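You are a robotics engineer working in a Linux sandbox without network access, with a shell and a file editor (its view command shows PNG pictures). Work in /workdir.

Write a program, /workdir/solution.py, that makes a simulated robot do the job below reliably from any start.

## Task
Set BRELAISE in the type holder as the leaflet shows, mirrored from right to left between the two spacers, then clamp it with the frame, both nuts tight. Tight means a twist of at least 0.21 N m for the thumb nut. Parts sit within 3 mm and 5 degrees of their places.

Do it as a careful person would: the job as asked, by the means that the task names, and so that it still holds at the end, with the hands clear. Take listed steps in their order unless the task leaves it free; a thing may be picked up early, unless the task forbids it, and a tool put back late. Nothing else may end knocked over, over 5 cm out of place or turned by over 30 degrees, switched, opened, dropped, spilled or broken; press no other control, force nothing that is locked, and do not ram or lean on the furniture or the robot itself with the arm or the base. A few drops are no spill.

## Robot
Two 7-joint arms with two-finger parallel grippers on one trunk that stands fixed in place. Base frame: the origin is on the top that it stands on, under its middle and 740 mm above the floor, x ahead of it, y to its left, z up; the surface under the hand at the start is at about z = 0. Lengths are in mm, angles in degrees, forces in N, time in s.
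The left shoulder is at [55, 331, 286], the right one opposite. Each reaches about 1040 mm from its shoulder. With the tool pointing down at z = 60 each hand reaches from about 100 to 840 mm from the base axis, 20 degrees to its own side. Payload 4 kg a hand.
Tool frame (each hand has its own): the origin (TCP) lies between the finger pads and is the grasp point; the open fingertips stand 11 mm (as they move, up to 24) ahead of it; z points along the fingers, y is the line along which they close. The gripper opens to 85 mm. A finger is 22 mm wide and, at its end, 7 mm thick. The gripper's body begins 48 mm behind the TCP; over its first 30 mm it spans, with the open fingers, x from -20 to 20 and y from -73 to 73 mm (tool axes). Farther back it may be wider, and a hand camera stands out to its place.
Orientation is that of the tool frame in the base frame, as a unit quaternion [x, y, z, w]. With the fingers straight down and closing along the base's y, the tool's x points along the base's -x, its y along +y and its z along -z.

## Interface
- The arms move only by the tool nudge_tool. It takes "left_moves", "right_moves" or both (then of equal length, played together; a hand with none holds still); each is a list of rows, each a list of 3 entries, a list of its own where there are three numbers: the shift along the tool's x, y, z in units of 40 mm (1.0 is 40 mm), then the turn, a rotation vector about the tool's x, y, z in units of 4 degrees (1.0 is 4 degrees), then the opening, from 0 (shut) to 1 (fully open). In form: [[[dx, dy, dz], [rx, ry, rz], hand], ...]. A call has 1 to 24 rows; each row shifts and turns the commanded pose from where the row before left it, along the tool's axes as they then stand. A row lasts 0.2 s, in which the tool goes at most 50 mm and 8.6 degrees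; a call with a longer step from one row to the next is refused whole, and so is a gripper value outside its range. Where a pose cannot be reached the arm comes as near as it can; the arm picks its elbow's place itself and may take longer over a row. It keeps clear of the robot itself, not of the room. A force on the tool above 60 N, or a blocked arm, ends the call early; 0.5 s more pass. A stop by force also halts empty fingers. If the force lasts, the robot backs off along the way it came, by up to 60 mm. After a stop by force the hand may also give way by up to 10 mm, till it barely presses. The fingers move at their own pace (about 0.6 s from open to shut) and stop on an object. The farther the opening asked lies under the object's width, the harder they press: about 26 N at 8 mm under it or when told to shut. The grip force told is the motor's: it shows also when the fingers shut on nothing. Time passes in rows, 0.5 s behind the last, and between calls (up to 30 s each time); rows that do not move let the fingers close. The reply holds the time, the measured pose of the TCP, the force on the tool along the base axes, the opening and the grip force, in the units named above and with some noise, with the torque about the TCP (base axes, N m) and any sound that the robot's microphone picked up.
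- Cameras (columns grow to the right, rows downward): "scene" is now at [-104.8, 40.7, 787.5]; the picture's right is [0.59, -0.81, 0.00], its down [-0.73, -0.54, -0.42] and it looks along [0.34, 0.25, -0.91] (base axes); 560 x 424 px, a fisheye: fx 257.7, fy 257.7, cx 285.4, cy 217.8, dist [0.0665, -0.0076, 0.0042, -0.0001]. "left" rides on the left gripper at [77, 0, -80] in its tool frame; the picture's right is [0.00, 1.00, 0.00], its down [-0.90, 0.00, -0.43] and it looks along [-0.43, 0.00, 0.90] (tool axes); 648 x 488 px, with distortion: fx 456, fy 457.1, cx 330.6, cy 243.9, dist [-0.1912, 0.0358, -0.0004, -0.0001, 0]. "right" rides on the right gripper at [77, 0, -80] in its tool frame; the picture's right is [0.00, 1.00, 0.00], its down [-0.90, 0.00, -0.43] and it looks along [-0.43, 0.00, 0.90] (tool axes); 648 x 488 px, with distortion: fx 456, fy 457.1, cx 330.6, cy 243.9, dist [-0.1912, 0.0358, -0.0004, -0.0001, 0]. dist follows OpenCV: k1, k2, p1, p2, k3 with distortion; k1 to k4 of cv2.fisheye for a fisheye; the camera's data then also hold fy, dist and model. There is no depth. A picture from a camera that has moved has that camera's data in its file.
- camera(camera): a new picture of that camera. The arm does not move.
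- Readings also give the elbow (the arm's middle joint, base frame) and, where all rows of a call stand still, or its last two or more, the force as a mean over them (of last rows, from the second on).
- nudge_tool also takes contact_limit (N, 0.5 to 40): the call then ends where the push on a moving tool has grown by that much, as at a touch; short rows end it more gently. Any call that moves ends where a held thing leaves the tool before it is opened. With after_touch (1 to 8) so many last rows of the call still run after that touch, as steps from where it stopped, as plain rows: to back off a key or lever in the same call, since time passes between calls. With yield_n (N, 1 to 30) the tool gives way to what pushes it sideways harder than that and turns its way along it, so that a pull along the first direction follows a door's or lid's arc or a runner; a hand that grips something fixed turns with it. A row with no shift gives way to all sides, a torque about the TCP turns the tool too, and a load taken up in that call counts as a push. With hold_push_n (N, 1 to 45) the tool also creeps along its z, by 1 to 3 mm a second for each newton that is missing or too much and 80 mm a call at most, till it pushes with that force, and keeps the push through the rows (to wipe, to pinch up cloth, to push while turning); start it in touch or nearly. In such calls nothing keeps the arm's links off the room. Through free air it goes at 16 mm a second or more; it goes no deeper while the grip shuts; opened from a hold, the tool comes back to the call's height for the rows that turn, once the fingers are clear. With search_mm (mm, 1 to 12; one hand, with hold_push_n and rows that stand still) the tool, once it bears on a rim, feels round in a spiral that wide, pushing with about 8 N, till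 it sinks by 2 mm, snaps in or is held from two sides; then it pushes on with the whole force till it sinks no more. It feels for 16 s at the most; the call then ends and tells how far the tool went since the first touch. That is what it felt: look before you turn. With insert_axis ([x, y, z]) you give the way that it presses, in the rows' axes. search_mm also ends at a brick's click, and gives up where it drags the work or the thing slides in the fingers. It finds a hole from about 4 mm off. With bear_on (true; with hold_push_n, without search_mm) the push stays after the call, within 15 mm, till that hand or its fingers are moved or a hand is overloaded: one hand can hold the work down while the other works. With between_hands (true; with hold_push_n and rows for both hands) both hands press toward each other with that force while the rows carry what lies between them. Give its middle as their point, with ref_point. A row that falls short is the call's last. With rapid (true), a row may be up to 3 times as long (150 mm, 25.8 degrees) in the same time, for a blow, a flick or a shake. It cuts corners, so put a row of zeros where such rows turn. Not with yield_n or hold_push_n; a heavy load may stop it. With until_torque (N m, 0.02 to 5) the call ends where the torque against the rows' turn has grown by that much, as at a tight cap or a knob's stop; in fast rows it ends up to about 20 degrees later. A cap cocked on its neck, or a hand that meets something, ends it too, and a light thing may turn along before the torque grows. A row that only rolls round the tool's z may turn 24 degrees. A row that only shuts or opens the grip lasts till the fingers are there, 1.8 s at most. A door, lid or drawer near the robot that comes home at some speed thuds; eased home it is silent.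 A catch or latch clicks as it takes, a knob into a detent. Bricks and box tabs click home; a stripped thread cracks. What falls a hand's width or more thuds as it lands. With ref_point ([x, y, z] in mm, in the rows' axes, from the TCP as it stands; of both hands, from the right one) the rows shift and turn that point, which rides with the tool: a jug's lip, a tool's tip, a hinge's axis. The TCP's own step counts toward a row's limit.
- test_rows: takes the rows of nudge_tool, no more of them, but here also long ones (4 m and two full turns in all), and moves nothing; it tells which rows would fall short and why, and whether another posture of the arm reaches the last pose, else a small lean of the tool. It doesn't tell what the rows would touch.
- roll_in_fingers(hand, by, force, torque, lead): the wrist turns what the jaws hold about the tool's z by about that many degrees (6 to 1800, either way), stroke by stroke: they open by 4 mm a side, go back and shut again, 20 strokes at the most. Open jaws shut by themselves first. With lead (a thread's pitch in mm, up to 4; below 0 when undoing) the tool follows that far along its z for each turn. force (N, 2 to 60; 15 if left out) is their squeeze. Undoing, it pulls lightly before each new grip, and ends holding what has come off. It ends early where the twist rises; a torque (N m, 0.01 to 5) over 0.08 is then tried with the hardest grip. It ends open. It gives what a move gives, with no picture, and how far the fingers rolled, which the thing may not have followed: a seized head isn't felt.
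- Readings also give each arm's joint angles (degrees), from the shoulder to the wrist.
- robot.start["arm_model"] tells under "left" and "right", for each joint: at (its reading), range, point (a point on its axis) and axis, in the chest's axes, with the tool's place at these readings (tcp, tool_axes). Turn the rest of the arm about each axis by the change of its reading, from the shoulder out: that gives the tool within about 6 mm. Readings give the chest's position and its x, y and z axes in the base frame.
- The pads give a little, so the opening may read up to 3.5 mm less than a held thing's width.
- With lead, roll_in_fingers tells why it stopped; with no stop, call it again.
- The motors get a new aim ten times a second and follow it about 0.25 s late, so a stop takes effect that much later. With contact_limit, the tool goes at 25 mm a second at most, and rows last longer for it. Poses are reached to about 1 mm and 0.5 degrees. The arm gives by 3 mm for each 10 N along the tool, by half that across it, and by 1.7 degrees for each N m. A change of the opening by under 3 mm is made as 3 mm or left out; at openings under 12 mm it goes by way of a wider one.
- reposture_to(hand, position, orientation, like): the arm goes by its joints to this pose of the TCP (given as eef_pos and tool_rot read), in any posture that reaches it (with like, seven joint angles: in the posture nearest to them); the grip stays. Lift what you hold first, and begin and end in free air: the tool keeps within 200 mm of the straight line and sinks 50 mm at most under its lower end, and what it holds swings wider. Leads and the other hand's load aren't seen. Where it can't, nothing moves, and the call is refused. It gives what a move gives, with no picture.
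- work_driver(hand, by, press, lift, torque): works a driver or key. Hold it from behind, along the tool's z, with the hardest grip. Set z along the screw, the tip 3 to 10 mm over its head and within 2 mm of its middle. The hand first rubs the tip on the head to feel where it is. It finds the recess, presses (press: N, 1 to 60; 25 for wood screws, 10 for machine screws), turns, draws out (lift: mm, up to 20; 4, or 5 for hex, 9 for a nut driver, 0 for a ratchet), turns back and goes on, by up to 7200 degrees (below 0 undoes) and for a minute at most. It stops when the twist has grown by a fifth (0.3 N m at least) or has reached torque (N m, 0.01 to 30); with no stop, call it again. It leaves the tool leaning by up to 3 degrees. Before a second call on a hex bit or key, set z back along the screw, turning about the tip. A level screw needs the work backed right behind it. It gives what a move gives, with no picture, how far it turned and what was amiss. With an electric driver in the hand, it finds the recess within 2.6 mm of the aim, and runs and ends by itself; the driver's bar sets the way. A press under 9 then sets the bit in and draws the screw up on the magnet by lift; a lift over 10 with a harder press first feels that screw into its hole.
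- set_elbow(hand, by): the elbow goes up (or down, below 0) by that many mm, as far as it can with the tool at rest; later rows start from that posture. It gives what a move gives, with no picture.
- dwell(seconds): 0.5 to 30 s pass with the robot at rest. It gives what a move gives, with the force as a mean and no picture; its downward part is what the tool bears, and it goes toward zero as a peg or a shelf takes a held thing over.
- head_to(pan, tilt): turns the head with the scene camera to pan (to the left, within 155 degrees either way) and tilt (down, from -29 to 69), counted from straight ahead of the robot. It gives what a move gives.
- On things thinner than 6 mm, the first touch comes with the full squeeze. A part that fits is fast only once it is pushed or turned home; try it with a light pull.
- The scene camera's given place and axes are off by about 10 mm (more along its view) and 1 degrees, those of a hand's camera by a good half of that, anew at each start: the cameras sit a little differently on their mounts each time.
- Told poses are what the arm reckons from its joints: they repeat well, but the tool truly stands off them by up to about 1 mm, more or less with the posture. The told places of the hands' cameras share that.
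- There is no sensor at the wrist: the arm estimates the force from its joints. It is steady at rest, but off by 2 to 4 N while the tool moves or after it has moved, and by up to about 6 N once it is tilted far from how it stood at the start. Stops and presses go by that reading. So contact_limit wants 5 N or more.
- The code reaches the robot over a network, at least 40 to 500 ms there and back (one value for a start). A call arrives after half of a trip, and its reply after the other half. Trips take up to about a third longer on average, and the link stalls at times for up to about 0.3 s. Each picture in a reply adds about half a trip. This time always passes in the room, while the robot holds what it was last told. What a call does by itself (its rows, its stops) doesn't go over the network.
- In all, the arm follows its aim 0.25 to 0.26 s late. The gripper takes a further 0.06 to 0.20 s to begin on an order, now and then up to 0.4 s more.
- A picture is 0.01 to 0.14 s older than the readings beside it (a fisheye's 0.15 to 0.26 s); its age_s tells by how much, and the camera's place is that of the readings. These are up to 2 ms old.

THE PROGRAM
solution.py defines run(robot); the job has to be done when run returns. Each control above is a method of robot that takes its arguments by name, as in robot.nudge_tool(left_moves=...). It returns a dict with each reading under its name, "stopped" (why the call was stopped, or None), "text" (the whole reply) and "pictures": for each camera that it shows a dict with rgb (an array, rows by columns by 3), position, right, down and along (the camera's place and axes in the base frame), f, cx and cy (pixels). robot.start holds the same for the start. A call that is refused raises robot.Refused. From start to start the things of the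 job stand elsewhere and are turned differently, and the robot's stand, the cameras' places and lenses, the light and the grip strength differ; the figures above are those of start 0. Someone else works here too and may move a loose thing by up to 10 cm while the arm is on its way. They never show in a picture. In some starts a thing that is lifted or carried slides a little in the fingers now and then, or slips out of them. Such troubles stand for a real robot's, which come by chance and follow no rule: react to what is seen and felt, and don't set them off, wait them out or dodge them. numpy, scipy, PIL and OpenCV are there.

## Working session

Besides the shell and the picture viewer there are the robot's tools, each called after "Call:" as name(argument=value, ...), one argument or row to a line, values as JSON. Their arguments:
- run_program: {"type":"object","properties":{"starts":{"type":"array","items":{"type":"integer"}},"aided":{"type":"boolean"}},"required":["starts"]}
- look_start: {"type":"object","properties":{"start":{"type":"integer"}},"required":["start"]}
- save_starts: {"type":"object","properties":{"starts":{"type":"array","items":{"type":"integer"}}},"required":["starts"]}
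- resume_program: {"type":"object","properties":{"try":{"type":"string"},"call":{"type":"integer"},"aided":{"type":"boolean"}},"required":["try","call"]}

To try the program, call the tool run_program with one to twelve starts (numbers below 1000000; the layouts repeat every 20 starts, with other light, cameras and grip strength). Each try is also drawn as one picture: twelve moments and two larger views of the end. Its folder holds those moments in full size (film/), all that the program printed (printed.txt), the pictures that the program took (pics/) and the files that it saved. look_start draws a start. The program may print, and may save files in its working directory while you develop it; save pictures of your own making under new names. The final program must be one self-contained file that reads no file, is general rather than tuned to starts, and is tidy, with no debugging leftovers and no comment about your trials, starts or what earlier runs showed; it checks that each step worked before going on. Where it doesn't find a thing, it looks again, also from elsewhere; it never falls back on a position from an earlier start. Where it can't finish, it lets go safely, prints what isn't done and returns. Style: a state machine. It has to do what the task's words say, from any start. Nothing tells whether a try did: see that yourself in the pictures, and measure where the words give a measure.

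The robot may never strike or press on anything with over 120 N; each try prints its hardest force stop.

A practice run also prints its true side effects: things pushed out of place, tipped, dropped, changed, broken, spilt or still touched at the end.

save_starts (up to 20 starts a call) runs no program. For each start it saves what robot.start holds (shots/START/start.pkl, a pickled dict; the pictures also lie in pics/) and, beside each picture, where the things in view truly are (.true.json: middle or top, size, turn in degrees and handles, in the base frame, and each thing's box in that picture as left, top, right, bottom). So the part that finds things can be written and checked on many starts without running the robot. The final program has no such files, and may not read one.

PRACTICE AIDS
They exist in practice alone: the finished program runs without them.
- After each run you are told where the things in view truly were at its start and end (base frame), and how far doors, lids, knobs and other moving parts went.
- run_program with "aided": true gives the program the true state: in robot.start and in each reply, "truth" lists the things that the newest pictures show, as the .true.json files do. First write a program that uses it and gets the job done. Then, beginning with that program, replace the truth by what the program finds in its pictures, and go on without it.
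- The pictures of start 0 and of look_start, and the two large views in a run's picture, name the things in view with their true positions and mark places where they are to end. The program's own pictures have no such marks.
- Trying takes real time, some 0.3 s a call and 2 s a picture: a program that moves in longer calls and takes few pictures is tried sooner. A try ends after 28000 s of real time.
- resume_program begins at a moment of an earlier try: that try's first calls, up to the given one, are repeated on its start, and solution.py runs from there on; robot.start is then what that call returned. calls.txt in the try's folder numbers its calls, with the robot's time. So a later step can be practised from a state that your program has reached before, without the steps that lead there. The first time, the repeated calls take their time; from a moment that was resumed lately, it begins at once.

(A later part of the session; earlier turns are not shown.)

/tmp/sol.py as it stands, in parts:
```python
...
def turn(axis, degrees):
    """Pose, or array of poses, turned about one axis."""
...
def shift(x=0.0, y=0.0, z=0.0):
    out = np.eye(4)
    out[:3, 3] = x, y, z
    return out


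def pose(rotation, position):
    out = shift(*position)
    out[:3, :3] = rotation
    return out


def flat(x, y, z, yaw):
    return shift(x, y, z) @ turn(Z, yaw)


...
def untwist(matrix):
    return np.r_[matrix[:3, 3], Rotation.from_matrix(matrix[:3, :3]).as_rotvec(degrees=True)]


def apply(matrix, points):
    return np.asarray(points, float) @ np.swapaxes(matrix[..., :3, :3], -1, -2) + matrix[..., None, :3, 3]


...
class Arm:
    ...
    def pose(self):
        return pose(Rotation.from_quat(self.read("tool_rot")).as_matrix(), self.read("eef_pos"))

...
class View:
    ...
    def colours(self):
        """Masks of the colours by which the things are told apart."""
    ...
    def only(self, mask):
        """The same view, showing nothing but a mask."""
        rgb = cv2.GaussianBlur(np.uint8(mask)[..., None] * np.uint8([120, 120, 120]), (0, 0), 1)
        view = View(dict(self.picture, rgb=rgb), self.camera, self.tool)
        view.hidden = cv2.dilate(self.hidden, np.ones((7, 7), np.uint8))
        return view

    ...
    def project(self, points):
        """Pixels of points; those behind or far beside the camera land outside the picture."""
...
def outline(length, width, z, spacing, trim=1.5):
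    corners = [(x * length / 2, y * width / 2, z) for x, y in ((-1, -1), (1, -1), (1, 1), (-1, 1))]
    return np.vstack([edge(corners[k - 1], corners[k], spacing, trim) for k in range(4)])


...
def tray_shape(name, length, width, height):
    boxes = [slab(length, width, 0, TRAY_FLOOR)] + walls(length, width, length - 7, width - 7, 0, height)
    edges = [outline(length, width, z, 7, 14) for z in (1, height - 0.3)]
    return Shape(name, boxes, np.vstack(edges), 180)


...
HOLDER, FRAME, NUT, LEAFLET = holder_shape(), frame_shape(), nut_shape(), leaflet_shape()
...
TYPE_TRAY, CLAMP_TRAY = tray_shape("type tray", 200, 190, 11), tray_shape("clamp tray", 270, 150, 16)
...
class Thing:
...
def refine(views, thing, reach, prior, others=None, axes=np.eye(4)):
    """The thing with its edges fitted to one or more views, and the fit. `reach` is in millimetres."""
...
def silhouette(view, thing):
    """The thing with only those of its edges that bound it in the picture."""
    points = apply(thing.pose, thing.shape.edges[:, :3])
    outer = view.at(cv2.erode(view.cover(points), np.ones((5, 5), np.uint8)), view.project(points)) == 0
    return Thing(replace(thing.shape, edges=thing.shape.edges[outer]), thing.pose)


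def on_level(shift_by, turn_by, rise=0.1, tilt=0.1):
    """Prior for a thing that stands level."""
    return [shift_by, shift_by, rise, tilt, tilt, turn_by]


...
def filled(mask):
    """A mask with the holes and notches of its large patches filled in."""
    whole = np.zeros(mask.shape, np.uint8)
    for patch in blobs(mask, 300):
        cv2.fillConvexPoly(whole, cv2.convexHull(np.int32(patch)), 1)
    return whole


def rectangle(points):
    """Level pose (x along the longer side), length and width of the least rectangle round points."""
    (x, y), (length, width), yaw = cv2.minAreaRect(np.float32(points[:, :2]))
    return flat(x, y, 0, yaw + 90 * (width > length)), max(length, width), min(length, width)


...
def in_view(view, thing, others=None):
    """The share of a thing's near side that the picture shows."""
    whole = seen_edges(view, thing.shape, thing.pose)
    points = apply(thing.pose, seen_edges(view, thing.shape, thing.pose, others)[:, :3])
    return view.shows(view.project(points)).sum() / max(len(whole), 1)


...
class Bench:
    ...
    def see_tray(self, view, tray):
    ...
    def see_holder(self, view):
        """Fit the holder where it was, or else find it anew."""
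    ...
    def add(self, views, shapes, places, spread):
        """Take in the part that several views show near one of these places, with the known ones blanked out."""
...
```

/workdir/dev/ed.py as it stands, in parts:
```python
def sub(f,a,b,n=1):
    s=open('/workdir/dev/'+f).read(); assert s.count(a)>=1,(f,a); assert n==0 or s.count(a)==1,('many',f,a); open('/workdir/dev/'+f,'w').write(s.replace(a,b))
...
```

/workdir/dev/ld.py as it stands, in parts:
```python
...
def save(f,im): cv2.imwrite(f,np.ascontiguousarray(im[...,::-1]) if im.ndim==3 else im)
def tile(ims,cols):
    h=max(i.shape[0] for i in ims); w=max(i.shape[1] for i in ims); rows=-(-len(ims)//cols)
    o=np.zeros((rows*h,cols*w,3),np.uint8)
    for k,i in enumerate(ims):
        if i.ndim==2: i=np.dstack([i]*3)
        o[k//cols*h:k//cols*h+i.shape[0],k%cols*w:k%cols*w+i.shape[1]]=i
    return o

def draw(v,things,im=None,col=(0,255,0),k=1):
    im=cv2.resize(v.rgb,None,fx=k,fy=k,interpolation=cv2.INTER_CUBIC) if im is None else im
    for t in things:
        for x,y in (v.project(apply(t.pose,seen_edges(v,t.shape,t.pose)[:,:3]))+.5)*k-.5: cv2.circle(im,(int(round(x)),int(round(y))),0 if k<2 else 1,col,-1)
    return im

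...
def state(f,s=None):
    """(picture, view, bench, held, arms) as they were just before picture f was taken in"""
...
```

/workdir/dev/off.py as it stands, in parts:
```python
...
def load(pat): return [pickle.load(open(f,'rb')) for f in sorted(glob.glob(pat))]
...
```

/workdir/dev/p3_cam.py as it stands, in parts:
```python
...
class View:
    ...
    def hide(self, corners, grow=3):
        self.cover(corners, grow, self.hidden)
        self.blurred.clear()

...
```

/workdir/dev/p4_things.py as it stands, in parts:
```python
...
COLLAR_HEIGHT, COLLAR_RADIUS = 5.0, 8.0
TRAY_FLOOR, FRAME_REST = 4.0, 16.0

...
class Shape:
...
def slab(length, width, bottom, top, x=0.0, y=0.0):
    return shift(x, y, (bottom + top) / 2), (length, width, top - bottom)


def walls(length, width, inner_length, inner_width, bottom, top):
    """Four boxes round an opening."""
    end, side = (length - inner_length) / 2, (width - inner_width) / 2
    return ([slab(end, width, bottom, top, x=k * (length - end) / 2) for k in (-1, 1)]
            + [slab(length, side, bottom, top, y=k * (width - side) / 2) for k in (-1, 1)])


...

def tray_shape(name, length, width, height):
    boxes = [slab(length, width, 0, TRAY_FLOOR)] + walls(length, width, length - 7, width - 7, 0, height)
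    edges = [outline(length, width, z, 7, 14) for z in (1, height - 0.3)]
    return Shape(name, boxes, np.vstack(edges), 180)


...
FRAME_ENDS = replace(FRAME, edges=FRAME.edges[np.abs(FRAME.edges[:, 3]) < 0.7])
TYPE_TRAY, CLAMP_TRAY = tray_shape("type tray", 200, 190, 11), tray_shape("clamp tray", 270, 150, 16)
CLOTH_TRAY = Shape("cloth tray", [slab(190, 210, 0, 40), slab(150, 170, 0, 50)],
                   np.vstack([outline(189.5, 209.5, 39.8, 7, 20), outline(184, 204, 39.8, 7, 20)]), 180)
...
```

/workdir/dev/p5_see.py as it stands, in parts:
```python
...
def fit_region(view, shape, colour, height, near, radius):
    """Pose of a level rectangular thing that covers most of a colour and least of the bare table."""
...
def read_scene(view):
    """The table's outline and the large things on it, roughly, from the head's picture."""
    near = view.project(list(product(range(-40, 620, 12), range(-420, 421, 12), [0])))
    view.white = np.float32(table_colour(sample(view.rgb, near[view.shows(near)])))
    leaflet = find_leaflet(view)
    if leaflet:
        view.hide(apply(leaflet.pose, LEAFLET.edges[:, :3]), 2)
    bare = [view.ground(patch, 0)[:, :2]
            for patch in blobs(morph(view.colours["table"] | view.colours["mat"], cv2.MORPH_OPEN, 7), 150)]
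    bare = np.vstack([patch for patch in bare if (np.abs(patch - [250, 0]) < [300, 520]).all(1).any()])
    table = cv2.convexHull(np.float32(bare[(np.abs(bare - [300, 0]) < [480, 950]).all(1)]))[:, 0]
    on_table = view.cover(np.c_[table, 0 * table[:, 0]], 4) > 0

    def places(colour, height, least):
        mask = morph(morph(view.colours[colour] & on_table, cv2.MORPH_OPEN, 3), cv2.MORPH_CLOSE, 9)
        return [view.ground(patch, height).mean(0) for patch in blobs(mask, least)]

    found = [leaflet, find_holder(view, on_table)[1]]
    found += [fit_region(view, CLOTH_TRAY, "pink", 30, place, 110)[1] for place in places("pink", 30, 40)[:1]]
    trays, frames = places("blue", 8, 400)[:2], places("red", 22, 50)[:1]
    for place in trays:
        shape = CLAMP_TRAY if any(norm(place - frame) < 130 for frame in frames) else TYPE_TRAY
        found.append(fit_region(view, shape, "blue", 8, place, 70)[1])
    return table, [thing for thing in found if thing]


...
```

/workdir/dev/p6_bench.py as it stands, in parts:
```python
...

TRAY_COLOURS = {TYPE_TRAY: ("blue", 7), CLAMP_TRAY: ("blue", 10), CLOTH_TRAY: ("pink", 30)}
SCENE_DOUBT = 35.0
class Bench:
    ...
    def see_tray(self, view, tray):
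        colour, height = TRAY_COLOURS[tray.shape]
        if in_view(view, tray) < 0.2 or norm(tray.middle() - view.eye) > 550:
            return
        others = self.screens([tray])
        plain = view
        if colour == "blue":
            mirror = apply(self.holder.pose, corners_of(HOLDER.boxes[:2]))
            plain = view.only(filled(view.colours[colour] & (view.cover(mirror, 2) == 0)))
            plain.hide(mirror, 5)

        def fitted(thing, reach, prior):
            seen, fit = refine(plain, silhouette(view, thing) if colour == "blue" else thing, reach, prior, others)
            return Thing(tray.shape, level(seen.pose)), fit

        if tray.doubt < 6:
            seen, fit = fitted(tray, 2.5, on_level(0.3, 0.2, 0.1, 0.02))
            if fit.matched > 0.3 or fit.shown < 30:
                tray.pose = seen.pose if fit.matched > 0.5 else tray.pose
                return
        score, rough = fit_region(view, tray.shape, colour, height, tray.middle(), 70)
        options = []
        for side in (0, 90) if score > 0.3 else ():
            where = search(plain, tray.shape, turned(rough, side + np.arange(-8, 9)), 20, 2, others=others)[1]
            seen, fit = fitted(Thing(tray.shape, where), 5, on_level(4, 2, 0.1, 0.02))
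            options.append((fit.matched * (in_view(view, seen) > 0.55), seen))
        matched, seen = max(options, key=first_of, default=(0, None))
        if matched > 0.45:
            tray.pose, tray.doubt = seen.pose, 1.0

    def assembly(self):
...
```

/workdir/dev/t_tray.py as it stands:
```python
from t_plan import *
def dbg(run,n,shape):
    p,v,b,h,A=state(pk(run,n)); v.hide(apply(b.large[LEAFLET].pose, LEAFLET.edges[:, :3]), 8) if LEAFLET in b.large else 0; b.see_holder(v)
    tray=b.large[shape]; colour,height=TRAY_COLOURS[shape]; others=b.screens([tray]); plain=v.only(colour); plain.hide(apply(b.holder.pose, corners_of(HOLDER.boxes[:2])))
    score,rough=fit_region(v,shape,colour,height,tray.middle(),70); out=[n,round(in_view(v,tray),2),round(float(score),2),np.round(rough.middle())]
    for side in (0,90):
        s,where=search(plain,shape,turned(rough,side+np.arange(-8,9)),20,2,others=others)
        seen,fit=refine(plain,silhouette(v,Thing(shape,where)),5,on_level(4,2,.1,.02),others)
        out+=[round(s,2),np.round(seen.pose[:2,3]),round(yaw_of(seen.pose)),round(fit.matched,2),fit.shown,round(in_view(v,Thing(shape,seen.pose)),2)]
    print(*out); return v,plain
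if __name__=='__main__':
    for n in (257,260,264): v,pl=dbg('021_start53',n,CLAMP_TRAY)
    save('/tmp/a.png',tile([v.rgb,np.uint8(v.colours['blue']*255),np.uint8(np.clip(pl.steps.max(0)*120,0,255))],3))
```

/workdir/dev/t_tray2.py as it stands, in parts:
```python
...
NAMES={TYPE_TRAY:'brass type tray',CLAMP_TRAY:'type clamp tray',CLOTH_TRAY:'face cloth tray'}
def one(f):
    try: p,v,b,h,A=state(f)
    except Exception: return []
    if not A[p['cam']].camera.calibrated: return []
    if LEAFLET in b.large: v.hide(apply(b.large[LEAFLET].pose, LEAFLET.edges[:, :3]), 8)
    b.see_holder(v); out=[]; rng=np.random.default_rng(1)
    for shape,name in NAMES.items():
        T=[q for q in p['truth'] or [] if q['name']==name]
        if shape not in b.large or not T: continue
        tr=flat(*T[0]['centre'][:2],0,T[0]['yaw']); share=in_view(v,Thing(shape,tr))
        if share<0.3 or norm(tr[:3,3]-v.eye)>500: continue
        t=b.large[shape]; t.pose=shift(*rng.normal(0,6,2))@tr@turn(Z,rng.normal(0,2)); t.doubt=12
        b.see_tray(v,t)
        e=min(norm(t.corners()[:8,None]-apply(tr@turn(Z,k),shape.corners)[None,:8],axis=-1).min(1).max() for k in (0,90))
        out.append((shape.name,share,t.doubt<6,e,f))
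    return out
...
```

```bash
cd /workdir/dev; python - <<'E'
import json,glob
for s in (13,1,2):
    seen=set()
    for f in glob.glob('/workdir/shots/%d/pics/*.true.json'%s):
        j=json.load(open(f)); L=j if isinstance(j,list) else j.get('things',[])
        for t in L:
            if t['name'] not in seen and ('tray' in t['name'] or 'frame' in t['name'] or 'nut' in t['name']):
                seen.add(t['name']); print(s,{k:v for k,v in t.items() if k!='box'})
E
cat tr.sh sm.sh lg.sh resume.sh t_plan.py
```

```text
13 {'name': 'clamp frame', 'centre': [192.0, -267.0, 19.0], 'size': [244.0, 50.0, 6.0], 'yaw': -90.0, 'tilt': 0, 'foot_top_z': [16.0, 22.0]}
13 {'name': 'thumb nut', 'centre': [263.0, -197.0, 12.0], 'size': [28.0, 28.0, 15.0], 'yaw': -90.0, 'tilt': 0, 'foot_top_z': [4.0, 19.0]}
13 {'name': 'face cloth tray', 'centre': [245.0, 515.0, 20.0], 'size': [190.0, 210.0, 40.0], 'yaw': -90.0, 'tilt': 0, 'foot_top_z': [0.0, 40.0]}
13 {'name': 'brass type tray', 'centre': [233.0, 291.0, 6.0], 'size': [200.0, 190.0, 11.0], 'yaw': -90.0, 'tilt': 0, 'foot_top_z': [0.0, 11.0]}
1 {'name': 'clamp frame', 'centre': [242.0, -467.0, 19.0], 'size': [244.0, 50.0, 6.0], 'yaw': -90.0, 'tilt': 0, 'foot_top_z': [16.0, 22.0]}
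1 {'name': 'thumb nut', 'centre': [313.0, -397.0, 12.0], 'size': [28.0, 28.0, 15.0], 'yaw': -90.0, 'tilt': 0, 'foot_top_z': [4.0, 19.0]}
1 {'name': 'type clamp tray', 'centre': [270.0, -467.0, 8.0], 'size': [270.0, 150.0, 16.0], 'yaw': -90.0, 'tilt': 0, 'foot_top_z': [0.0, 16.0]}
2 {'name': 'clamp frame', 'centre': [192.0, -467.0, 19.0], 'size': [244.0, 50.0, 6.0], 'yaw': -90.0, 'tilt': 0, 'foot_top_z': [16.0, 22.0]}
2 {'name': 'thumb nut', 'centre': [265.0, -388.0, 12.0], 'size': [28.0, 28.0, 15.0], 'yaw': -177.0, 'tilt': 0, 'foot_top_z': [4.0, 19.0]}
2 {'name': 'type clamp tray', 'centre': [220.0, -467.0, 8.0], 'size': [270.0, 150.0, 16.0], 'yaw': -90.0, 'tilt': 0, 'foot_top_z': [0.0, 16.0]}
#!/bin/bash
# tr.sh TAG -> troubles of each try
cd /workdir/runs; for r in $1_start*; do echo -n "$r $(grep -c '#[0-9]' $r/log.txt) calls $(tail -1 $r/log.txt | awk '{print $1}')s: "; awk '/== /{st=$3; n=$6; sp=$5} /!!/{ $1=""; sub(/!! (Trouble )?/,""); sub(/stopped in row [0-9]+ \([a-z]+ hand\): /,""); sub(/stopped \([a-z]+ hand\): /,""); sub(/the (left|right) hand was stopped: /,"stop:"); sub(/has slipped out of the fingers/,"slip"); sub(/stop:the held thing left the tool.*/,"SLIP"); printf "%s%s/%s:%s; ", substr(st,1,5), n, sp, substr($0,2,34)}' $r/log.txt | sed -E 's/[A-Z_]+@[0-9]+\/[0-9]+:INJECT drop; [A-Z_]+(@[0-9]+\/[0-9]+):stop:injected drop/INJ\1/g; s/letter //g; s/ is in its way//g' | cut -c1-${2:-520}; echo; grep -h "Not done" $r/printed.txt | head -1; done
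#!/bin/bash
# sm.sh RUN  -> one line a step
grep -E "==|!!|move |mounted|identify|Traceback" /workdir/runs/$1/log.txt | sed -E 's/^ *[0-9]+ //; s/  +/ /g' | awk '/== (CHOOSE|APPROACH|GRASP)/{next} /^==/{printf "%s%s ", substr($2,1,9), $5; next} /move/{printf "\n[%s %s %s %s %s] ", substr($2,1,1),$3,$4 $5 "," $6,($0~/mounts True/?"M":"relay"),"t" $(NF-4) "c" $NF; next} /mounted/{printf "{%s} ", substr($0,10,44); next} {printf "%s ", $0}' | sed 's/Trouble //g' | cut -c1-${2:-330}; echo
#!/bin/bash
# lg.sh RUN FROM TO  -> compact log between call numbers
awk -v a=$2 -v b=$3 '{ if (match($0,/#[0-9]+/)) n=substr($0,RSTART+1,RLENGTH-1)+0; if (n>=a && n<=b) print }' /workdir/runs/$1/log.txt | sed -E 's/^ *[0-9]+ //; s/ J \[[^]]*\]//; s/  +/ /g' | grep -v '^#[0-9]* camera' | cut -c1-${4:-190}
#!/bin/bash
# resume.sh RUN CALL STATE [extra.py]  -> solution.py that goes on from that snapshot
cd /workdir/dev
python - "$1" "$2" "$3" > /tmp/res.py <<'P'
import sys,base64,zlib
run,n,st=sys.argv[1:4]
d=base64.b64encode(zlib.compress(open('/workdir/runs/%s/s%04d_%s.st'%(run,int(n),st),'rb').read())).decode()
print('''
def run(robot):
    _N[0]=%s; j=_load(robot,%r); j.link=j.hands.link
    if '_exp' in globals(): return _exp(j)
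    j.run(State.%s)
'''%(n,d,st.upper()))
P
[ "$4" != "" ] && cat $4 >> /tmp/res.py
./build.sh dbg /tmp/res.py
import os,sys,time
os.environ['PARTS']='p0_head.py p1_geom.py p2_arm.py p3_cam.py p4_things.py p5_see.py p6_bench.py p7_plan.py p8_hands.py p9_job.py'
from ld import *
import ld
RESTS={'side':turn(Y,90),'end':turn(X,105),'down':turn(X,180),'up':np.eye(4)}
def case(seed,kinds=None,what='block'):
    rng=np.random.default_rng(seed)
    fs=sorted(glob.glob('/workdir/runs/01[5678]_*/s*_grasp.st'))
    while True:
        f=fs[rng.integers(len(fs))]; run=f.split('/')[-2]; n=int(f.split('/')[-1][1:5])
        try: j=job(run,n,'grasp')
        except Exception as e: continue
        if j.move.mounts and ((j.move.part.shape in ROW) if what=='block' else j.move.part.shape.name==what) and all(t.doubt<6 for t in j.bench.large.values() if t.shape is TYPE_TRAY): break
    b=j.bench; p=j.move.part; b.loose.remove(p); j.planner.failed=[]
    kind=rng.choice(kinds or ['side','side','end','end','down','up'])
    shape=p.shape
    if kind!='up' and shape.name in LETTERS: shape=min(UNREAD,key=lambda u:abs(u.width-shape.width))
    for _ in range(500):
        xy=p.middle()[:2]+rng.normal(0,18,2)
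        if rng.random()<.25: xy+=(b.holder.middle()[:2]-xy)*rng.random()
        z=b.floor_at((*xy,0))
        t=Thing(shape,flat(*xy,z,rng.uniform(0,360))@shape.lying(RESTS[kind]@turn(Z,180*rng.integers(2))))
        pts=apply(shift(z=.6)@t.pose,t.shape.edges[:,:3])
        if b.screens().distance(pts).min()>0.3: break
    b.loose.append(t)
    return j,t,kind,p.shape,run,n
def solve(j,t,true,verbose=False):
    b=j.bench; log=[]
    for k in range(6):
        t0=time.time()
        try: m=j.planner.best_move([t],None if b.in_the_way() else j.goal,j.hands.arm)
        except Trouble as e: return False,log+[str(e)[:20]+' %.0fs'%(time.time()-t0)]
        if not m: return False,log+['no hand %.0fs'%(time.time()-t0)]
        if m.mounts: return True,log+['M t%.0f c%.0f %.0fs'%(tilt_of(m.tool()),m.cost,time.time()-t0)]
        j.hands.arm=m.arm
        if m.part is not t and not m.mounts and m.part in b.loose:
            b.loose.remove(m.part); b.loose.append(j.planner.stage(m.arm,m.part,m.grasp,[],rests_for(m.part))[1]); log.append('NB'); continue
        b.loose.remove(t)
        ways=j.planner.mountings(j.goal) if t.shape is j.place.shape else []
        up=Thing(t.shape,shift(z=40)@t.pose)
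        plan=j.planner.stage(m.arm,up,m.grasp,ways,rests_for(up))
        if not plan: return False,log+['no stage']
        landing,t=plan
        log.append('%s w%.0f a%.0f o%.0f t%.0f>%.0f lean%.0f z%.1f ->%.0f c%.0f %.0fs'%(m.arm.name[0],m.grasp.width,m.grasp.cost,m.opening-m.grasp.width,tilt_of(m.tool()),tilt_of(landing@m.grasp.tool),np.degrees(np.arccos(np.clip(landing[2,2],-1,1))),apply(landing,t.shape.corners)[:,2].min(),np.degrees(np.arccos(np.clip(t.pose[2,2],-1,1))),m.cost,time.time()-t0))
        if t.upright(): t=Thing(true,t.pose)
        b.loose.append(t)
    return False,log+['loop']
if __name__=='__main__':
    a,z=map(int,sys.argv[1:3]); ok=0; moves=[]
    for seed in range(a,z):
        j,t,kind,true,run,n=case(seed,*((['side','down','up'],'nut') if 'nut' in sys.argv else ()))
        d=desc(t); r,log=solve(j,t,true); ok+=r; moves.append(len(log))
        if not r or len(log)>3 or '-v' in sys.argv: print(seed,run[2:],n,kind,true.name,d,r,' | '.join(log),flush=True)
    print('ok',ok,'of',z-a,np.bincount(moves))
```

```bash
cd /workdir/dev; python - <<'E'
from t_plan import *
# views of the clamp tray with true pose known; fit rim height by scanning
fs=[f for f in sorted(glob.glob('../runs/021_*/p0[2-5]*.pkl')) if 'scene' not in f][::4]
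res={}
ims=[]
for f in fs:
    try: p,v,b,h,A=state(f)
    except Exception: continue
    T=[q for q in p['truth'] or [] if q['name']=='type clamp tray']
    if not T or not A[p['cam']].camera.calibrated: continue
    tr=flat(*T[0]['centre'][:2],0,T[0]['yaw'])
    if in_view(v,Thing(CLAMP_TRAY,tr))<0.7 or norm(tr[:3,3]-v.eye)>380: continue
    for H in (8,9,10,11,12,14,16):
        S=tray_shape('x',270,150,H)
        pl=v.only(filled(v.colours['blue']))
        seen,fit=refine(pl,silhouette(v,Thing(S,tr)),2.5,on_level(1,0.3,0.1,0.02))
        res.setdefault(H,[]).append(fit.matched)
    if len(ims)<2 and not any(t.shape is FRAME for t in b.loose): ims.append(draw(v,[Thing(tray_shape('x',270,150,11),tr)],k=1))
for H,r in res.items(): print(H,len(r),np.round(np.mean(r),2))
save('/tmp/a.png',tile(ims,2))
E
```

```text
8 18 0.58
9 18 0.8
10 18 0.92
11 18 0.88
12 18 0.73
14 18 0.53
16 18 0.44
```

View /tmp/a.png

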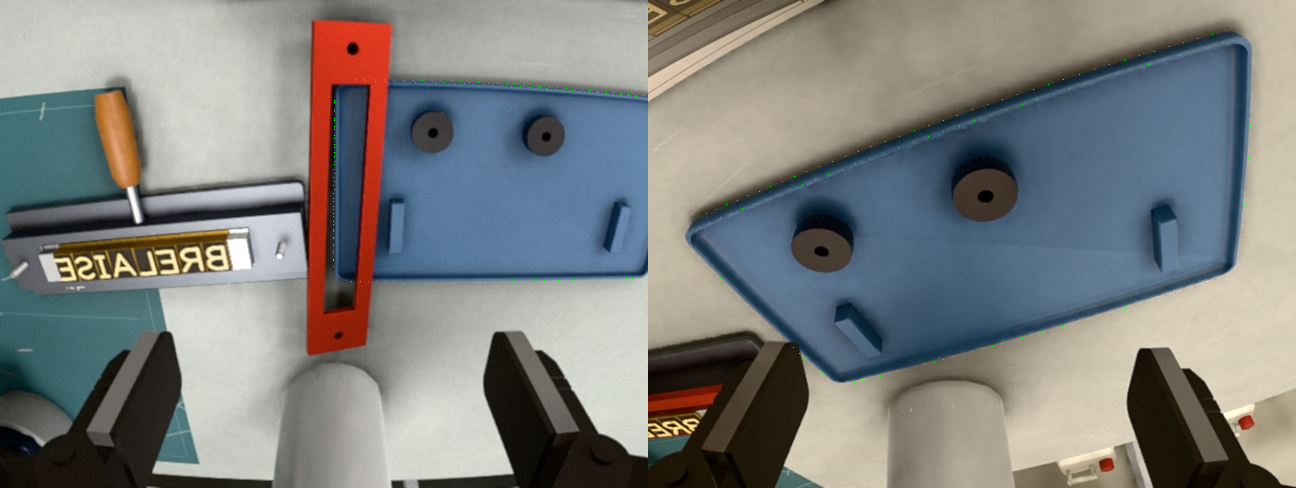

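```bash
cd /workdir/dev; python - <<'E'
from t_plan import *
fs=[f for f in sorted(glob.glob('../runs/021_*/p0[3-5]*.pkl')) if 'scene' not in f][::3]
acc=[];
for f in fs:
    try: p,v,b,h,A=state(f)
    except Exception: continue
    T=[q for q in p['truth'] or [] if q['name']=='type clamp tray']
    if not T or len(b.mounted)<11: continue
    tr=flat(*T[0]['centre'][:2],0,T[0]['yaw'])
    if in_view(v,Thing(CLAMP_TRAY,tr))<0.6 or norm(tr[:3,3]-v.eye)>400: continue
    X_,Y_=np.meshgrid(np.arange(-140,140,.5),np.arange(80,-80,-.5))
    pts=apply(tr,np.c_[X_.ravel(),Y_.ravel(),np.full(X_.size,16)])
    px=v.project(pts); im=cv2.remap(v.rgb,*np.float32(px.T.reshape(2,*X_.shape)),cv2.INTER_LINEAR)
    im=np.ascontiguousarray(im)
    for x in (-90,90): cv2.rectangle(im,(int((x-4+140)*2),int((80+28-20)*2)),(int((x+4+140)*2),int((80+28+20)*2)),(0,255,0),1)
    acc.append(im)
    if len(acc)==4: break
save('/tmp/a.png',tile(acc,2))
E
```

```text
(no output)
```

View /tmp/a.png

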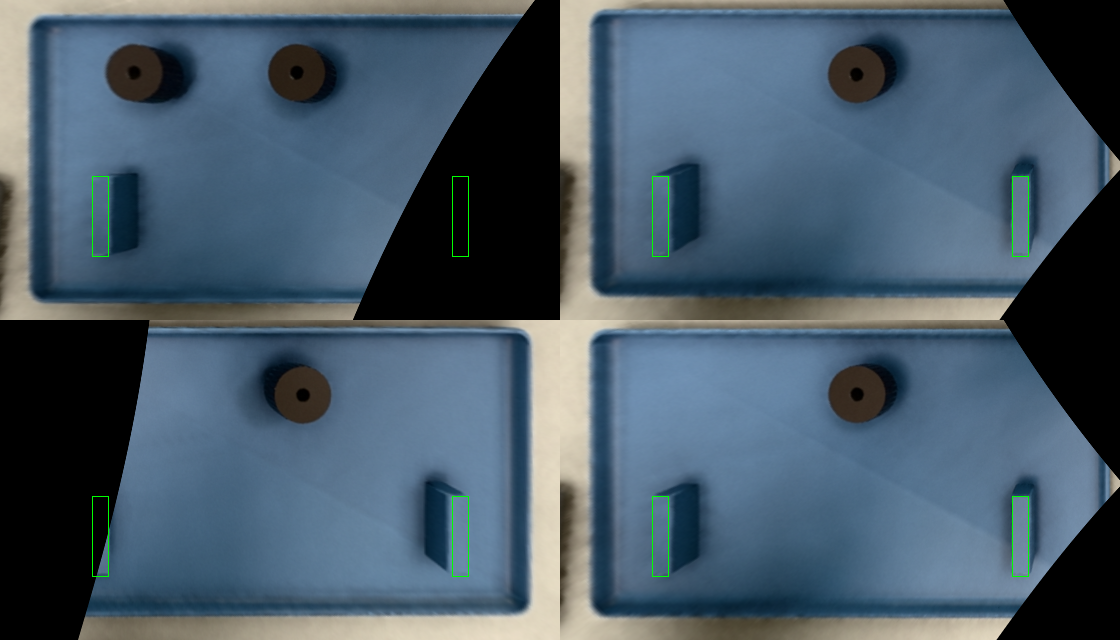

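```bash
cd /workdir/dev; cat ed.py; python - <<'E'
from ed import *
sub('p4_things.py','''def tray_shape(name, length, width, height):
    boxes = [slab(length, width, 0, TRAY_FLOOR)] + walls(length, width, length - 7, width - 7, 0, height)
    edges = [outline(length, width, z, 7, 14) for z in (1, height - 0.3)]
    return Shape(name, boxes, np.vstack(edges), 180)
''','''def tray_shape(name, length, width, *posts):
    boxes = [slab(length, width, 0, TRAY_FLOOR), *walls(length, width, length - 7, width - 7, 0, TRAY_RIM), *posts]
    edges = [outline(length, width, z, 7, 14) for z in (1, TRAY_RIM - 0.6)]
    return Shape(name, boxes, np.vstack(edges))
''')
sub('p4_things.py','TRAY_FLOOR, FRAME_REST = 4.0, 16.0','TRAY_FLOOR, TRAY_RIM, FRAME_REST = 4.0, 11.0, 16.0')
sub('p4_things.py','''TYPE_TRAY, CLAMP_TRAY = tray_shape("type tray", 200, 190, 11), tray_shape("clamp tray", 270, 150, 16)
''','''TYPE_TRAY = tray_shape("type tray", 200, 190)
CLAMP_TRAY = tray_shape("clamp tray", 270, 150, *(slab(8, 40, 0, FRAME_REST, x, -28) for x in (-90, 90)))
''')
sub('p5_see.py','''        found.append(fit_region(view, shape, "blue", 8, place, 70)[1])
''','''        tray = fit_region(view, shape, "blue", 8, place, 70)[1]
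        if tray and shape is CLAMP_TRAY and apply(inv(tray.pose), frames)[0, 1] > 0:
            tray.pose = tray.pose @ turn(Z, 180)
        found.append(tray)
''')
sub('p6_bench.py','''            tray.pose, tray.doubt = seen.pose, 1.0
''','''            tray.pose, tray.doubt = seen.pose @ turn(Z, 180 * (seen.pose[:, X] @ tray.pose[:, X] < 0)), 1.0
''')
sub('p6_bench.py','CLAMP_TRAY: ("blue", 10)','CLAMP_TRAY: ("blue", 7)')
sub('t_tray2.py','for k in (0,90))','for k in (0,90,180,270))')
sub('t_tray2.py',"apply(tr@turn(Z,k),shape.corners)[None,:8]","apply(tr@turn(Z,k),shape.corners)[None,:8]")
E
time python t_tray2.py; python t_tray.py 2>&1 | tail -4
```

```text
def sub(f,a,b,n=1):
    s=open('/workdir/dev/'+f).read(); assert s.count(a)>=1,(f,a); assert n==0 or s.count(a)==1,('many',f,a); open('/workdir/dev/'+f,'w').write(s.replace(a,b))
def cut(f,a,b,new=''):
    """replace from the start of a up to (not including) b"""
    s=open('/workdir/dev/'+f).read(); i=s.index(a); j=s.index(b,i+1) if b else len(s); open('/workdir/dev/'+f,'w').write(s[:i]+new+s[j:])
type tray 0.3 85 got 11 err med 1.4 max 9.2 ['021_start44/p0299_r', '021_start46/p0184_l']
type tray 0.6 28 got 25 err med 1.4 max 18.7 ['021_start45/p0026_l', '021_start47/p0326_r', '021_start49/p0173_r', '021_start50/p0309_r']
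type tray 0.8 12 got 12 err med 7.0 max 13.8 ['021_start44/p0107_l', '021_start46/p0029_l', '021_start47/p0094_l', '021_start50/p0302_r']
clamp tray 0.3 49 got 3 err med 11.6 max 19.8 ['021_start41/p0332_r', '021_start44/p0338_r', '021_start44/p0479_r']
clamp tray 0.6 11 got 10 err med 3.5 max 21.6 ['021_start41/p0356_r', '021_start44/p0447_r', '021_start44/p0473_r']
clamp tray 0.8 22 got 22 err med 1.1 max 5.4 ['021_start41/p0362_r']
cloth tray 0.3 2 got 0 err med 0.0 max 0.0 []
cloth tray 0.6 0 got 0 err med 0.0 max 0.0 []
cloth tray 0.8 1 got 1 err med 2.6 max 2.6 []
    tray=b.large[shape]; colour,height=TRAY_COLOURS[shape]; others=b.screens([tray]); plain=v.only(colour); plain.hide(apply(b.holder.pose, corners_of(HOLDER.boxes[:2])))
                                                                                            ~~~~~~^^^^^^^^
  File "parts", line 499, in only
ValueError: invalid literal for int() with base 10: 'blue'
real	1m0.250s
user	1m35.712s
sys	0m11.227s
```

```bash
cd /workdir/dev; cat > t_tray.py <<'E'
from t_tray2 import *
def dbg(f,shape):
    f=glob.glob('../runs/'+f+'*')[0]
    p,v,b,h,A=state(f); v.hide(apply(b.large[LEAFLET].pose, LEAFLET.edges[:, :3]), 8) if LEAFLET in b.large else 0; b.see_holder(v)
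    T=[q for q in p['truth'] or [] if q['name']==NAMES[shape]]; tr=flat(*T[0]['centre'][:2],0,T[0]['yaw'])
    t=b.large[shape]; t.pose=shift(4,4)@tr; t.doubt=12; b.see_tray(v,t)
    print(f,t.doubt,untwist(inv(tr)@t.pose)[[0,1,5]])
    im=draw(v,[Thing(shape,tr)],k=1); return draw(v,[t],im,(255,0,0))
if __name__=='__main__':
    save('/tmp/a.png',tile([dbg(f,TYPE_TRAY if k=='t' else CLAMP_TRAY) for k,f in (a.split(':') for a in sys.argv[1:])],2))
E
python t_tray.py t:021_start44/p0107_l t:021_start46/p0029_l c:021_start41/p0356_r c:021_start44/p0447_r; grep -n "def only" -A22 p3_cam.py
```

```text
../runs/021_start44/p0107_left.pkl 1.0 [-6.34 -3.49 89.8 ]
../runs/021_start46/p0029_left.pkl 1.0 [  4.3    5.12 -89.76]
../runs/021_start41/p0356_right.pkl 1.0 [10.88 -0.22 -0.26]
../runs/021_start44/p0447_right.pkl 1.0 [-20.58   0.94  -0.03]
70:    def only(self, mask):
71-        """The same view, showing nothing but a mask."""
72-        rgb = cv2.GaussianBlur(np.uint8(mask)[..., None] * np.uint8([120, 120, 120]), (0, 0), 1)
73-        view = View(dict(self.picture, rgb=rgb), self.camera, self.tool)
74-        view.hidden = cv2.dilate(self.hidden, np.ones((7, 7), np.uint8))
75-        return view
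76-
77-    def scale(self, point):
78-        """Pixels for each millimetre near a point."""
79-        depth = norm(point - self.eye) if self.fisheye else (point - self.eye) @ self.camera[:3, 2]
80-        return self.focal[0] / max(depth, 30)
81-
82-    def project(self, points):
83-        """Pixels of points; those behind or far beside the camera land outside the picture."""
84-        local = (np.asarray(points, float) - self.eye) @ self.camera[:3, :3]
85-        side = np.maximum(norm(local[..., :2], axis=-1), 1e-6)
86-        angle = np.arctan2(side, local[..., 2])
87-        k = self.bend
88-        if self.fisheye:
89-            square = angle ** 2
90-            scale = angle * (1 + square * (k[0] + square * (k[1] + square * (k[2] + square * k[3])))) / side
91-            plane = local[..., :2] * scale[..., None]
92-        else:
```

View /tmp/a.png

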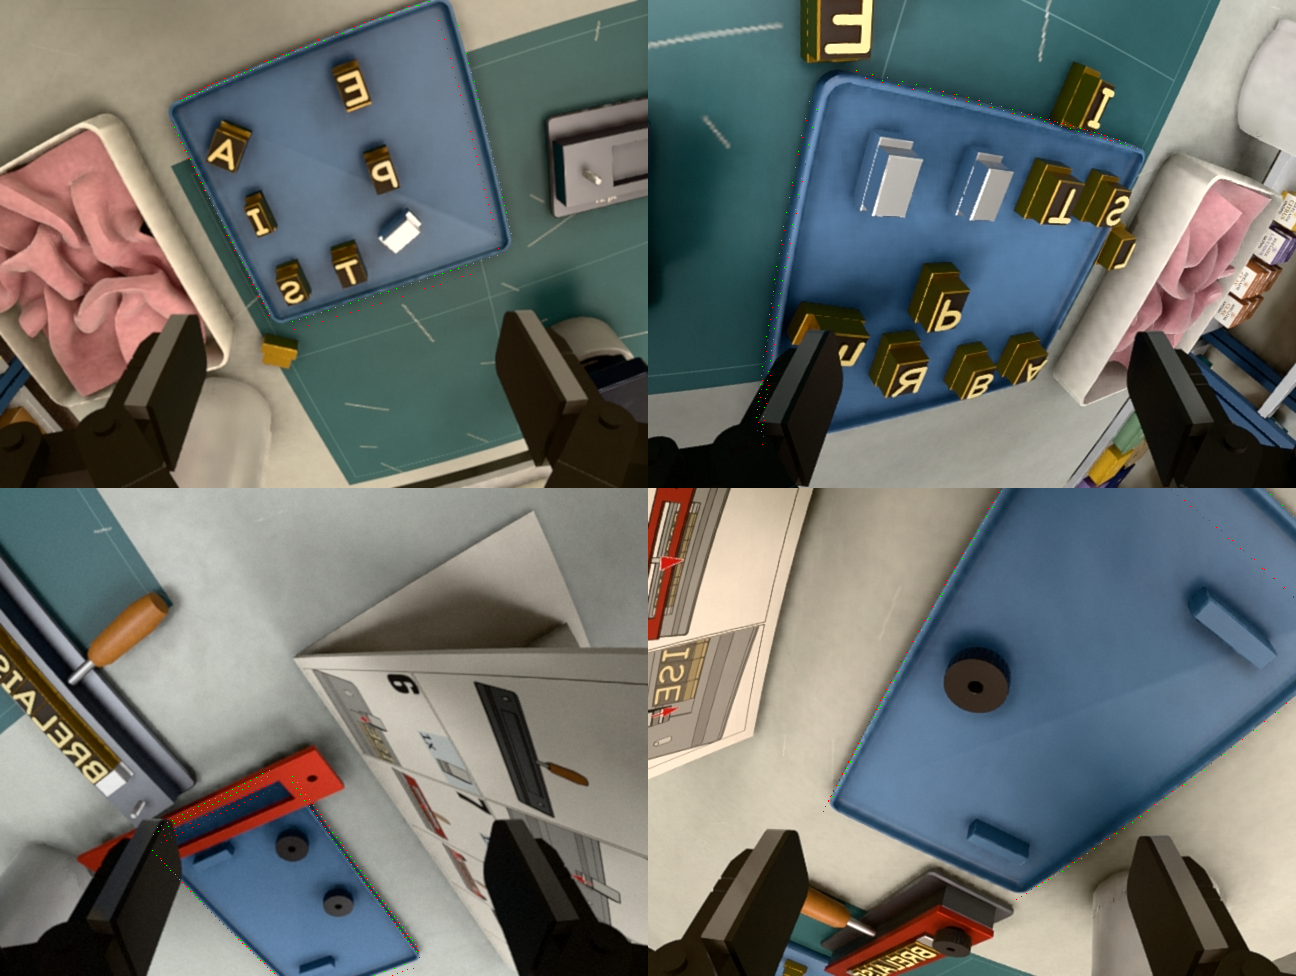

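```bash
cd /workdir/dev; sed -n 1,69p p3_cam.py; sed -n 92,215p p3_cam.py
```

```text
# ---------------------------------------------------------------------------------------------
# Cameras and the fitting of shapes to edges
# ---------------------------------------------------------------------------------------------

# Hue, its reach to either side, least saturation and least value, with the table as white.
COLOURS = {"red": (3, 11, 0.5, 0.5), "orange": (27, 7, 0.45, 0.4), "brass": (50, 35, 0.3, 0.08),
           "blue": (215, 13, 0.3, 0.12), "pink": (-11, 10, 0.24, 0.4), "mat": (183, 18, 0.2, 0.2)}


def told_pose(picture):
    left, _, right = np.linalg.svd(np.stack([picture["right"], picture["down"], picture["along"]], 1))
    return pose(left @ right, picture["position"])


class View:
    """A picture with the camera's pose; `tool` is the pose of the hand that took it.

    `white` is the colour in which this camera shows the bare table.
    """

    def __init__(self, picture, camera, tool=None, white=(180, 180, 180)):
        self.picture, self.rgb = picture, np.ascontiguousarray(picture["rgb"])
        self.camera, self.tool, self.white = camera, tool, np.float32(white)
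        self.focal = np.array([picture["f"], picture.get("fy", picture["f"])], float)
        self.centre = np.array([picture["cx"], picture["cy"]], float)
        self.fisheye = picture.get("model") == "fisheye"
        self.bend = np.r_[picture.get("dist", []), np.zeros(5)][:5]
        self.tone = cv2.GaussianBlur(255 * (self.rgb.astype(np.float32) / 255) ** 0.7, (0, 0), 0.6)
        self.hidden = np.ones(self.rgb.shape[:2], np.uint8)
        self.hidden[3:-3, 3:-3] = 0
        self.blurred = {}

    @property
    def eye(self):
        return self.camera[:3, 3]

    @cached_property
    def balanced(self):
        return cv2.GaussianBlur(self.rgb / self.white, (0, 0), 0.8)

    @cached_property
    def colours(self):
        """Masks of the colours by which the things are told apart."""
        hue, saturation, value = np.moveaxis(cv2.cvtColor(self.balanced, cv2.COLOR_RGB2HSV), -1, 0)
        masks = {name: (np.abs(wrap(hue - middle)) < reach) & (saturation > pale) & (value > dark)
                 for name, (middle, reach, pale, dark) in COLOURS.items()}
        masks["table"] = (saturation < 0.07) & (np.abs(value - 0.95) < 0.3)
        masks["black"] = (saturation < 0.3) & (value < 0.65)
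        return {name: mask & (self.hidden == 0) for name, mask in masks.items()}

    @cached_property
    def steps(self):
        """For eight directions, how plainly each pixel shows an edge across it, from 0 to 1."""
        dx, dy = (cv2.Sobel(self.tone, -1, *order, scale=1 / 8) for order in ((1, 0), (0, 1)))
        xx, xy, yy = (cv2.GaussianBlur(part.mean(2), (0, 0), 0.8) for part in (dx * dx, dx * dy, dy * dy))
        strength = np.sqrt(np.maximum([xx * np.cos(a) ** 2 + xy * np.sin(2 * a) + yy * np.sin(a) ** 2
                                       for a in np.arange(8) * np.pi / 8], 0))
        excess = np.maximum(strength - 1.6 * np.roll(strength, 4, 0) - 0.3, 0)
        return (excess / (excess + 2.5)).astype(np.float32)

    def worth(self, blur):
        """The steps, spread by `blur` pixels, as a score for each direction and pixel."""
        if blur not in self.blurred:
            steps, spot = self.steps, np.ones((2 * int(blur + 0.4) + 1,) * 2, np.uint8)
            if blur > 0.7:
                steps = np.array([(cv2.dilate(image, spot) + cv2.GaussianBlur(image, (0, 0), blur)) / 2 for image in steps])
            self.blurred[blur] = ((steps - 0.5 * steps.mean(0) - 0.12) * (self.hidden == 0)).reshape(8, -1)
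        return self.blurred[blur]

        else:
            x, y = np.moveaxis(local[..., :2] * (np.tan(np.minimum(angle, 1.0)) / side)[..., None], -1, 0)
            square = x * x + y * y
            scale = 1 + square * (k[0] + square * (k[1] + square * k[4]))
            plane = np.stack([x * scale + 2 * k[2] * x * y + k[3] * (square + 2 * x * x),
                              y * scale + 2 * k[3] * x * y + k[2] * (square + 2 * y * y)], -1)
        return plane * self.focal + self.centre

    def rays(self, pixels):
        """Directions in the base frame that pixels look along."""
        matrix = np.array([[self.focal[0], 0, self.centre[0]], [0, self.focal[1], self.centre[1]], [0, 0, 1]])
        pixels = np.asarray(pixels, float).reshape(-1, 1, 2)
        if self.fisheye:
            plane = cv2.fisheye.undistortPoints(pixels, matrix, self.bend[:4])[:, 0]
        else:
            rounds = (cv2.TERM_CRITERIA_COUNT, 20, 0)
            plane = cv2.undistortPointsIter(pixels, matrix, self.bend, None, None, rounds)[:, 0]
        return np.c_[plane, np.ones(len(plane))] @ self.camera[:3, :3].T

    def ground(self, pixels, height):
        """Where the rays of pixels meet a level plane."""
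        rays = self.rays(pixels)
        return self.eye + rays * ((height - self.eye[2]) / np.minimum(rays[:, 2], -1e-3))[:, None]

    def at(self, image, pixels):
        """The values of an image, or of a stack of images, at the nearest pixels."""
        column, row = np.moveaxis(np.rint(pixels).astype(int), -1, 0)
        return image[..., np.clip(row, 0, image.shape[-2] - 1), np.clip(column, 0, image.shape[-1] - 1)]

    def shows(self, pixels):
        """Whether pixels lie in the picture and aren't hidden by the robot."""
        return self.at(self.hidden, pixels) == 0

    def cover(self, corners, grow=0, mask=None):
        """Mark the outline of a convex body in a mask."""
        mask = np.zeros_like(self.hidden) if mask is None else mask
        hull = cv2.convexHull(np.rint(self.project(corners)).astype(np.int32))
        cv2.fillConvexPoly(mask, hull, 1)
        return cv2.polylines(mask, [hull], True, 1, 2 * int(grow) + 1)

    def hide(self, corners, grow=3):
        self.cover(corners, grow, self.hidden)
        self.blurred.clear()

    def hide_capsules(self, capsules):
        ball = np.array([p for p in product((-1, 0, 1), repeat=3) if any(p)], float)
        ball /= norm(ball, axis=1)[:, None]
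        for a, b, radius in capsules:
            stops = np.linspace(a, b, int(norm(b - a) / 60) + 2)
            for pair in zip(stops, stops[1:]):
                if (np.array(pair) - self.eye).dot(self.camera[:3, 2]).min() > radius:
                    self.hide(np.vstack([end + 1.05 * radius * ball for end in pair]))


def sample(image, pixels):
    """Values of an image at pixels (..., 2), interpolated."""
    rows, columns = image.shape[:2]
    x = np.clip(pixels[..., 0], 0, columns - 1.001)
    y = np.clip(pixels[..., 1], 0, rows - 1.001)
    i, j = y.astype(int), x.astype(int)
    u, v = (x - j).astype(np.float32), (y - i).astype(np.float32)
    if image.ndim == 3:
        u, v = u[..., None], v[..., None]
    return (image[i, j] * (1 - u) + image[i, j + 1] * u) * (1 - v) + (image[i + 1, j] * (1 - u) + image[i + 1, j + 1] * u) * v


def edge(a, b, spacing, trim=1.0):
    """Points along a straight edge, each with the edge's direction: rows of six numbers."""
    a, b = np.array(a, float), np.array(b, float)
    length = norm(b - a)
    direction = (b - a) / length
    at = np.linspace(trim, length - trim, max(2, int(length / spacing)))[:, None]
    return np.c_[a + at * direction, np.tile(direction, (len(at), 1))]


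def outline(length, width, z, spacing, trim=1.5):
    corners = [(x * length / 2, y * width / 2, z) for x, y in ((-1, -1), (1, -1), (1, 1), (-1, 1))]
    return np.vstack([edge(corners[k - 1], corners[k], spacing, trim) for k in range(4)])


def ring(x, z, radius, count):
    angle = np.arange(count) * 2 * np.pi / count
    cos, sin = np.cos(angle), np.sin(angle)
    return np.c_[x + radius * cos, radius * sin, z + 0 * cos, -sin, cos, 0 * cos]


def placed(matrix, edges):
    return np.c_[apply(matrix, edges[:, :3]), edges[:, 3:6] @ matrix[:3, :3].T]


def find_edges(view, edges, reach):
    """For each edge point, the sharpest step in the picture within `reach` pixels across it."""
    pixels = view.project(edges[:, :3])
    along = view.project(edges[:, :3] + 0.1 * edges[:, 3:6]) - pixels
    along /= np.maximum(norm(along, axis=1), 1e-9)[:, None]
    across = along[:, ::-1] * [1, -1]
    offsets = np.arange(-reach - 1, reach + 1.01, 0.5)
    line = pixels[:, None] + across[:, None] * offsets[:, None]
    profile = sum(sample(view.tone, line + k * along[:, None]) for k in (-1.2, 0, 1.2)) / 3
    step = np.sqrt(((profile[:, 3:] - profile[:, :-3]) ** 2).mean(-1))
    offsets = offsets[3:] - 0.75
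    best = (step * (1 - 0.4 * (offsets / reach) ** 2)).argmax(1)
    inner = np.clip(best, 1, len(offsets) - 2)
    before, peak, after = (step[np.arange(len(step)), inner + k] for k in (-1, 0, 1))
    offset = offsets[inner] + 0.25 * np.clip((before - after) / np.minimum(before - 2 * peak + after, -1e-6), -2, 2)
    return pixels + across * offset[:, None], across, np.where(best == inner, peak, 0)


@dataclass
class Fit:
    values: np.ndarray
    matched: float      # share of the edge points in view that lie on an edge of the picture
    shown: int          # number of edge points in view
    spread: np.ndarray  # standard deviation of the values


def fit_edges(model, prior, reaches, least_step=4.0, start=None):
    """Fit values so that the edges of model(values), a list of (view, edges), meet those pictured.

    The values are expected near zero, with the standard deviations in `prior`.
    """
    prior = np.asarray(prior, float)
    values = np.zeros(len(prior)) if start is None else np.array(start, float)
```

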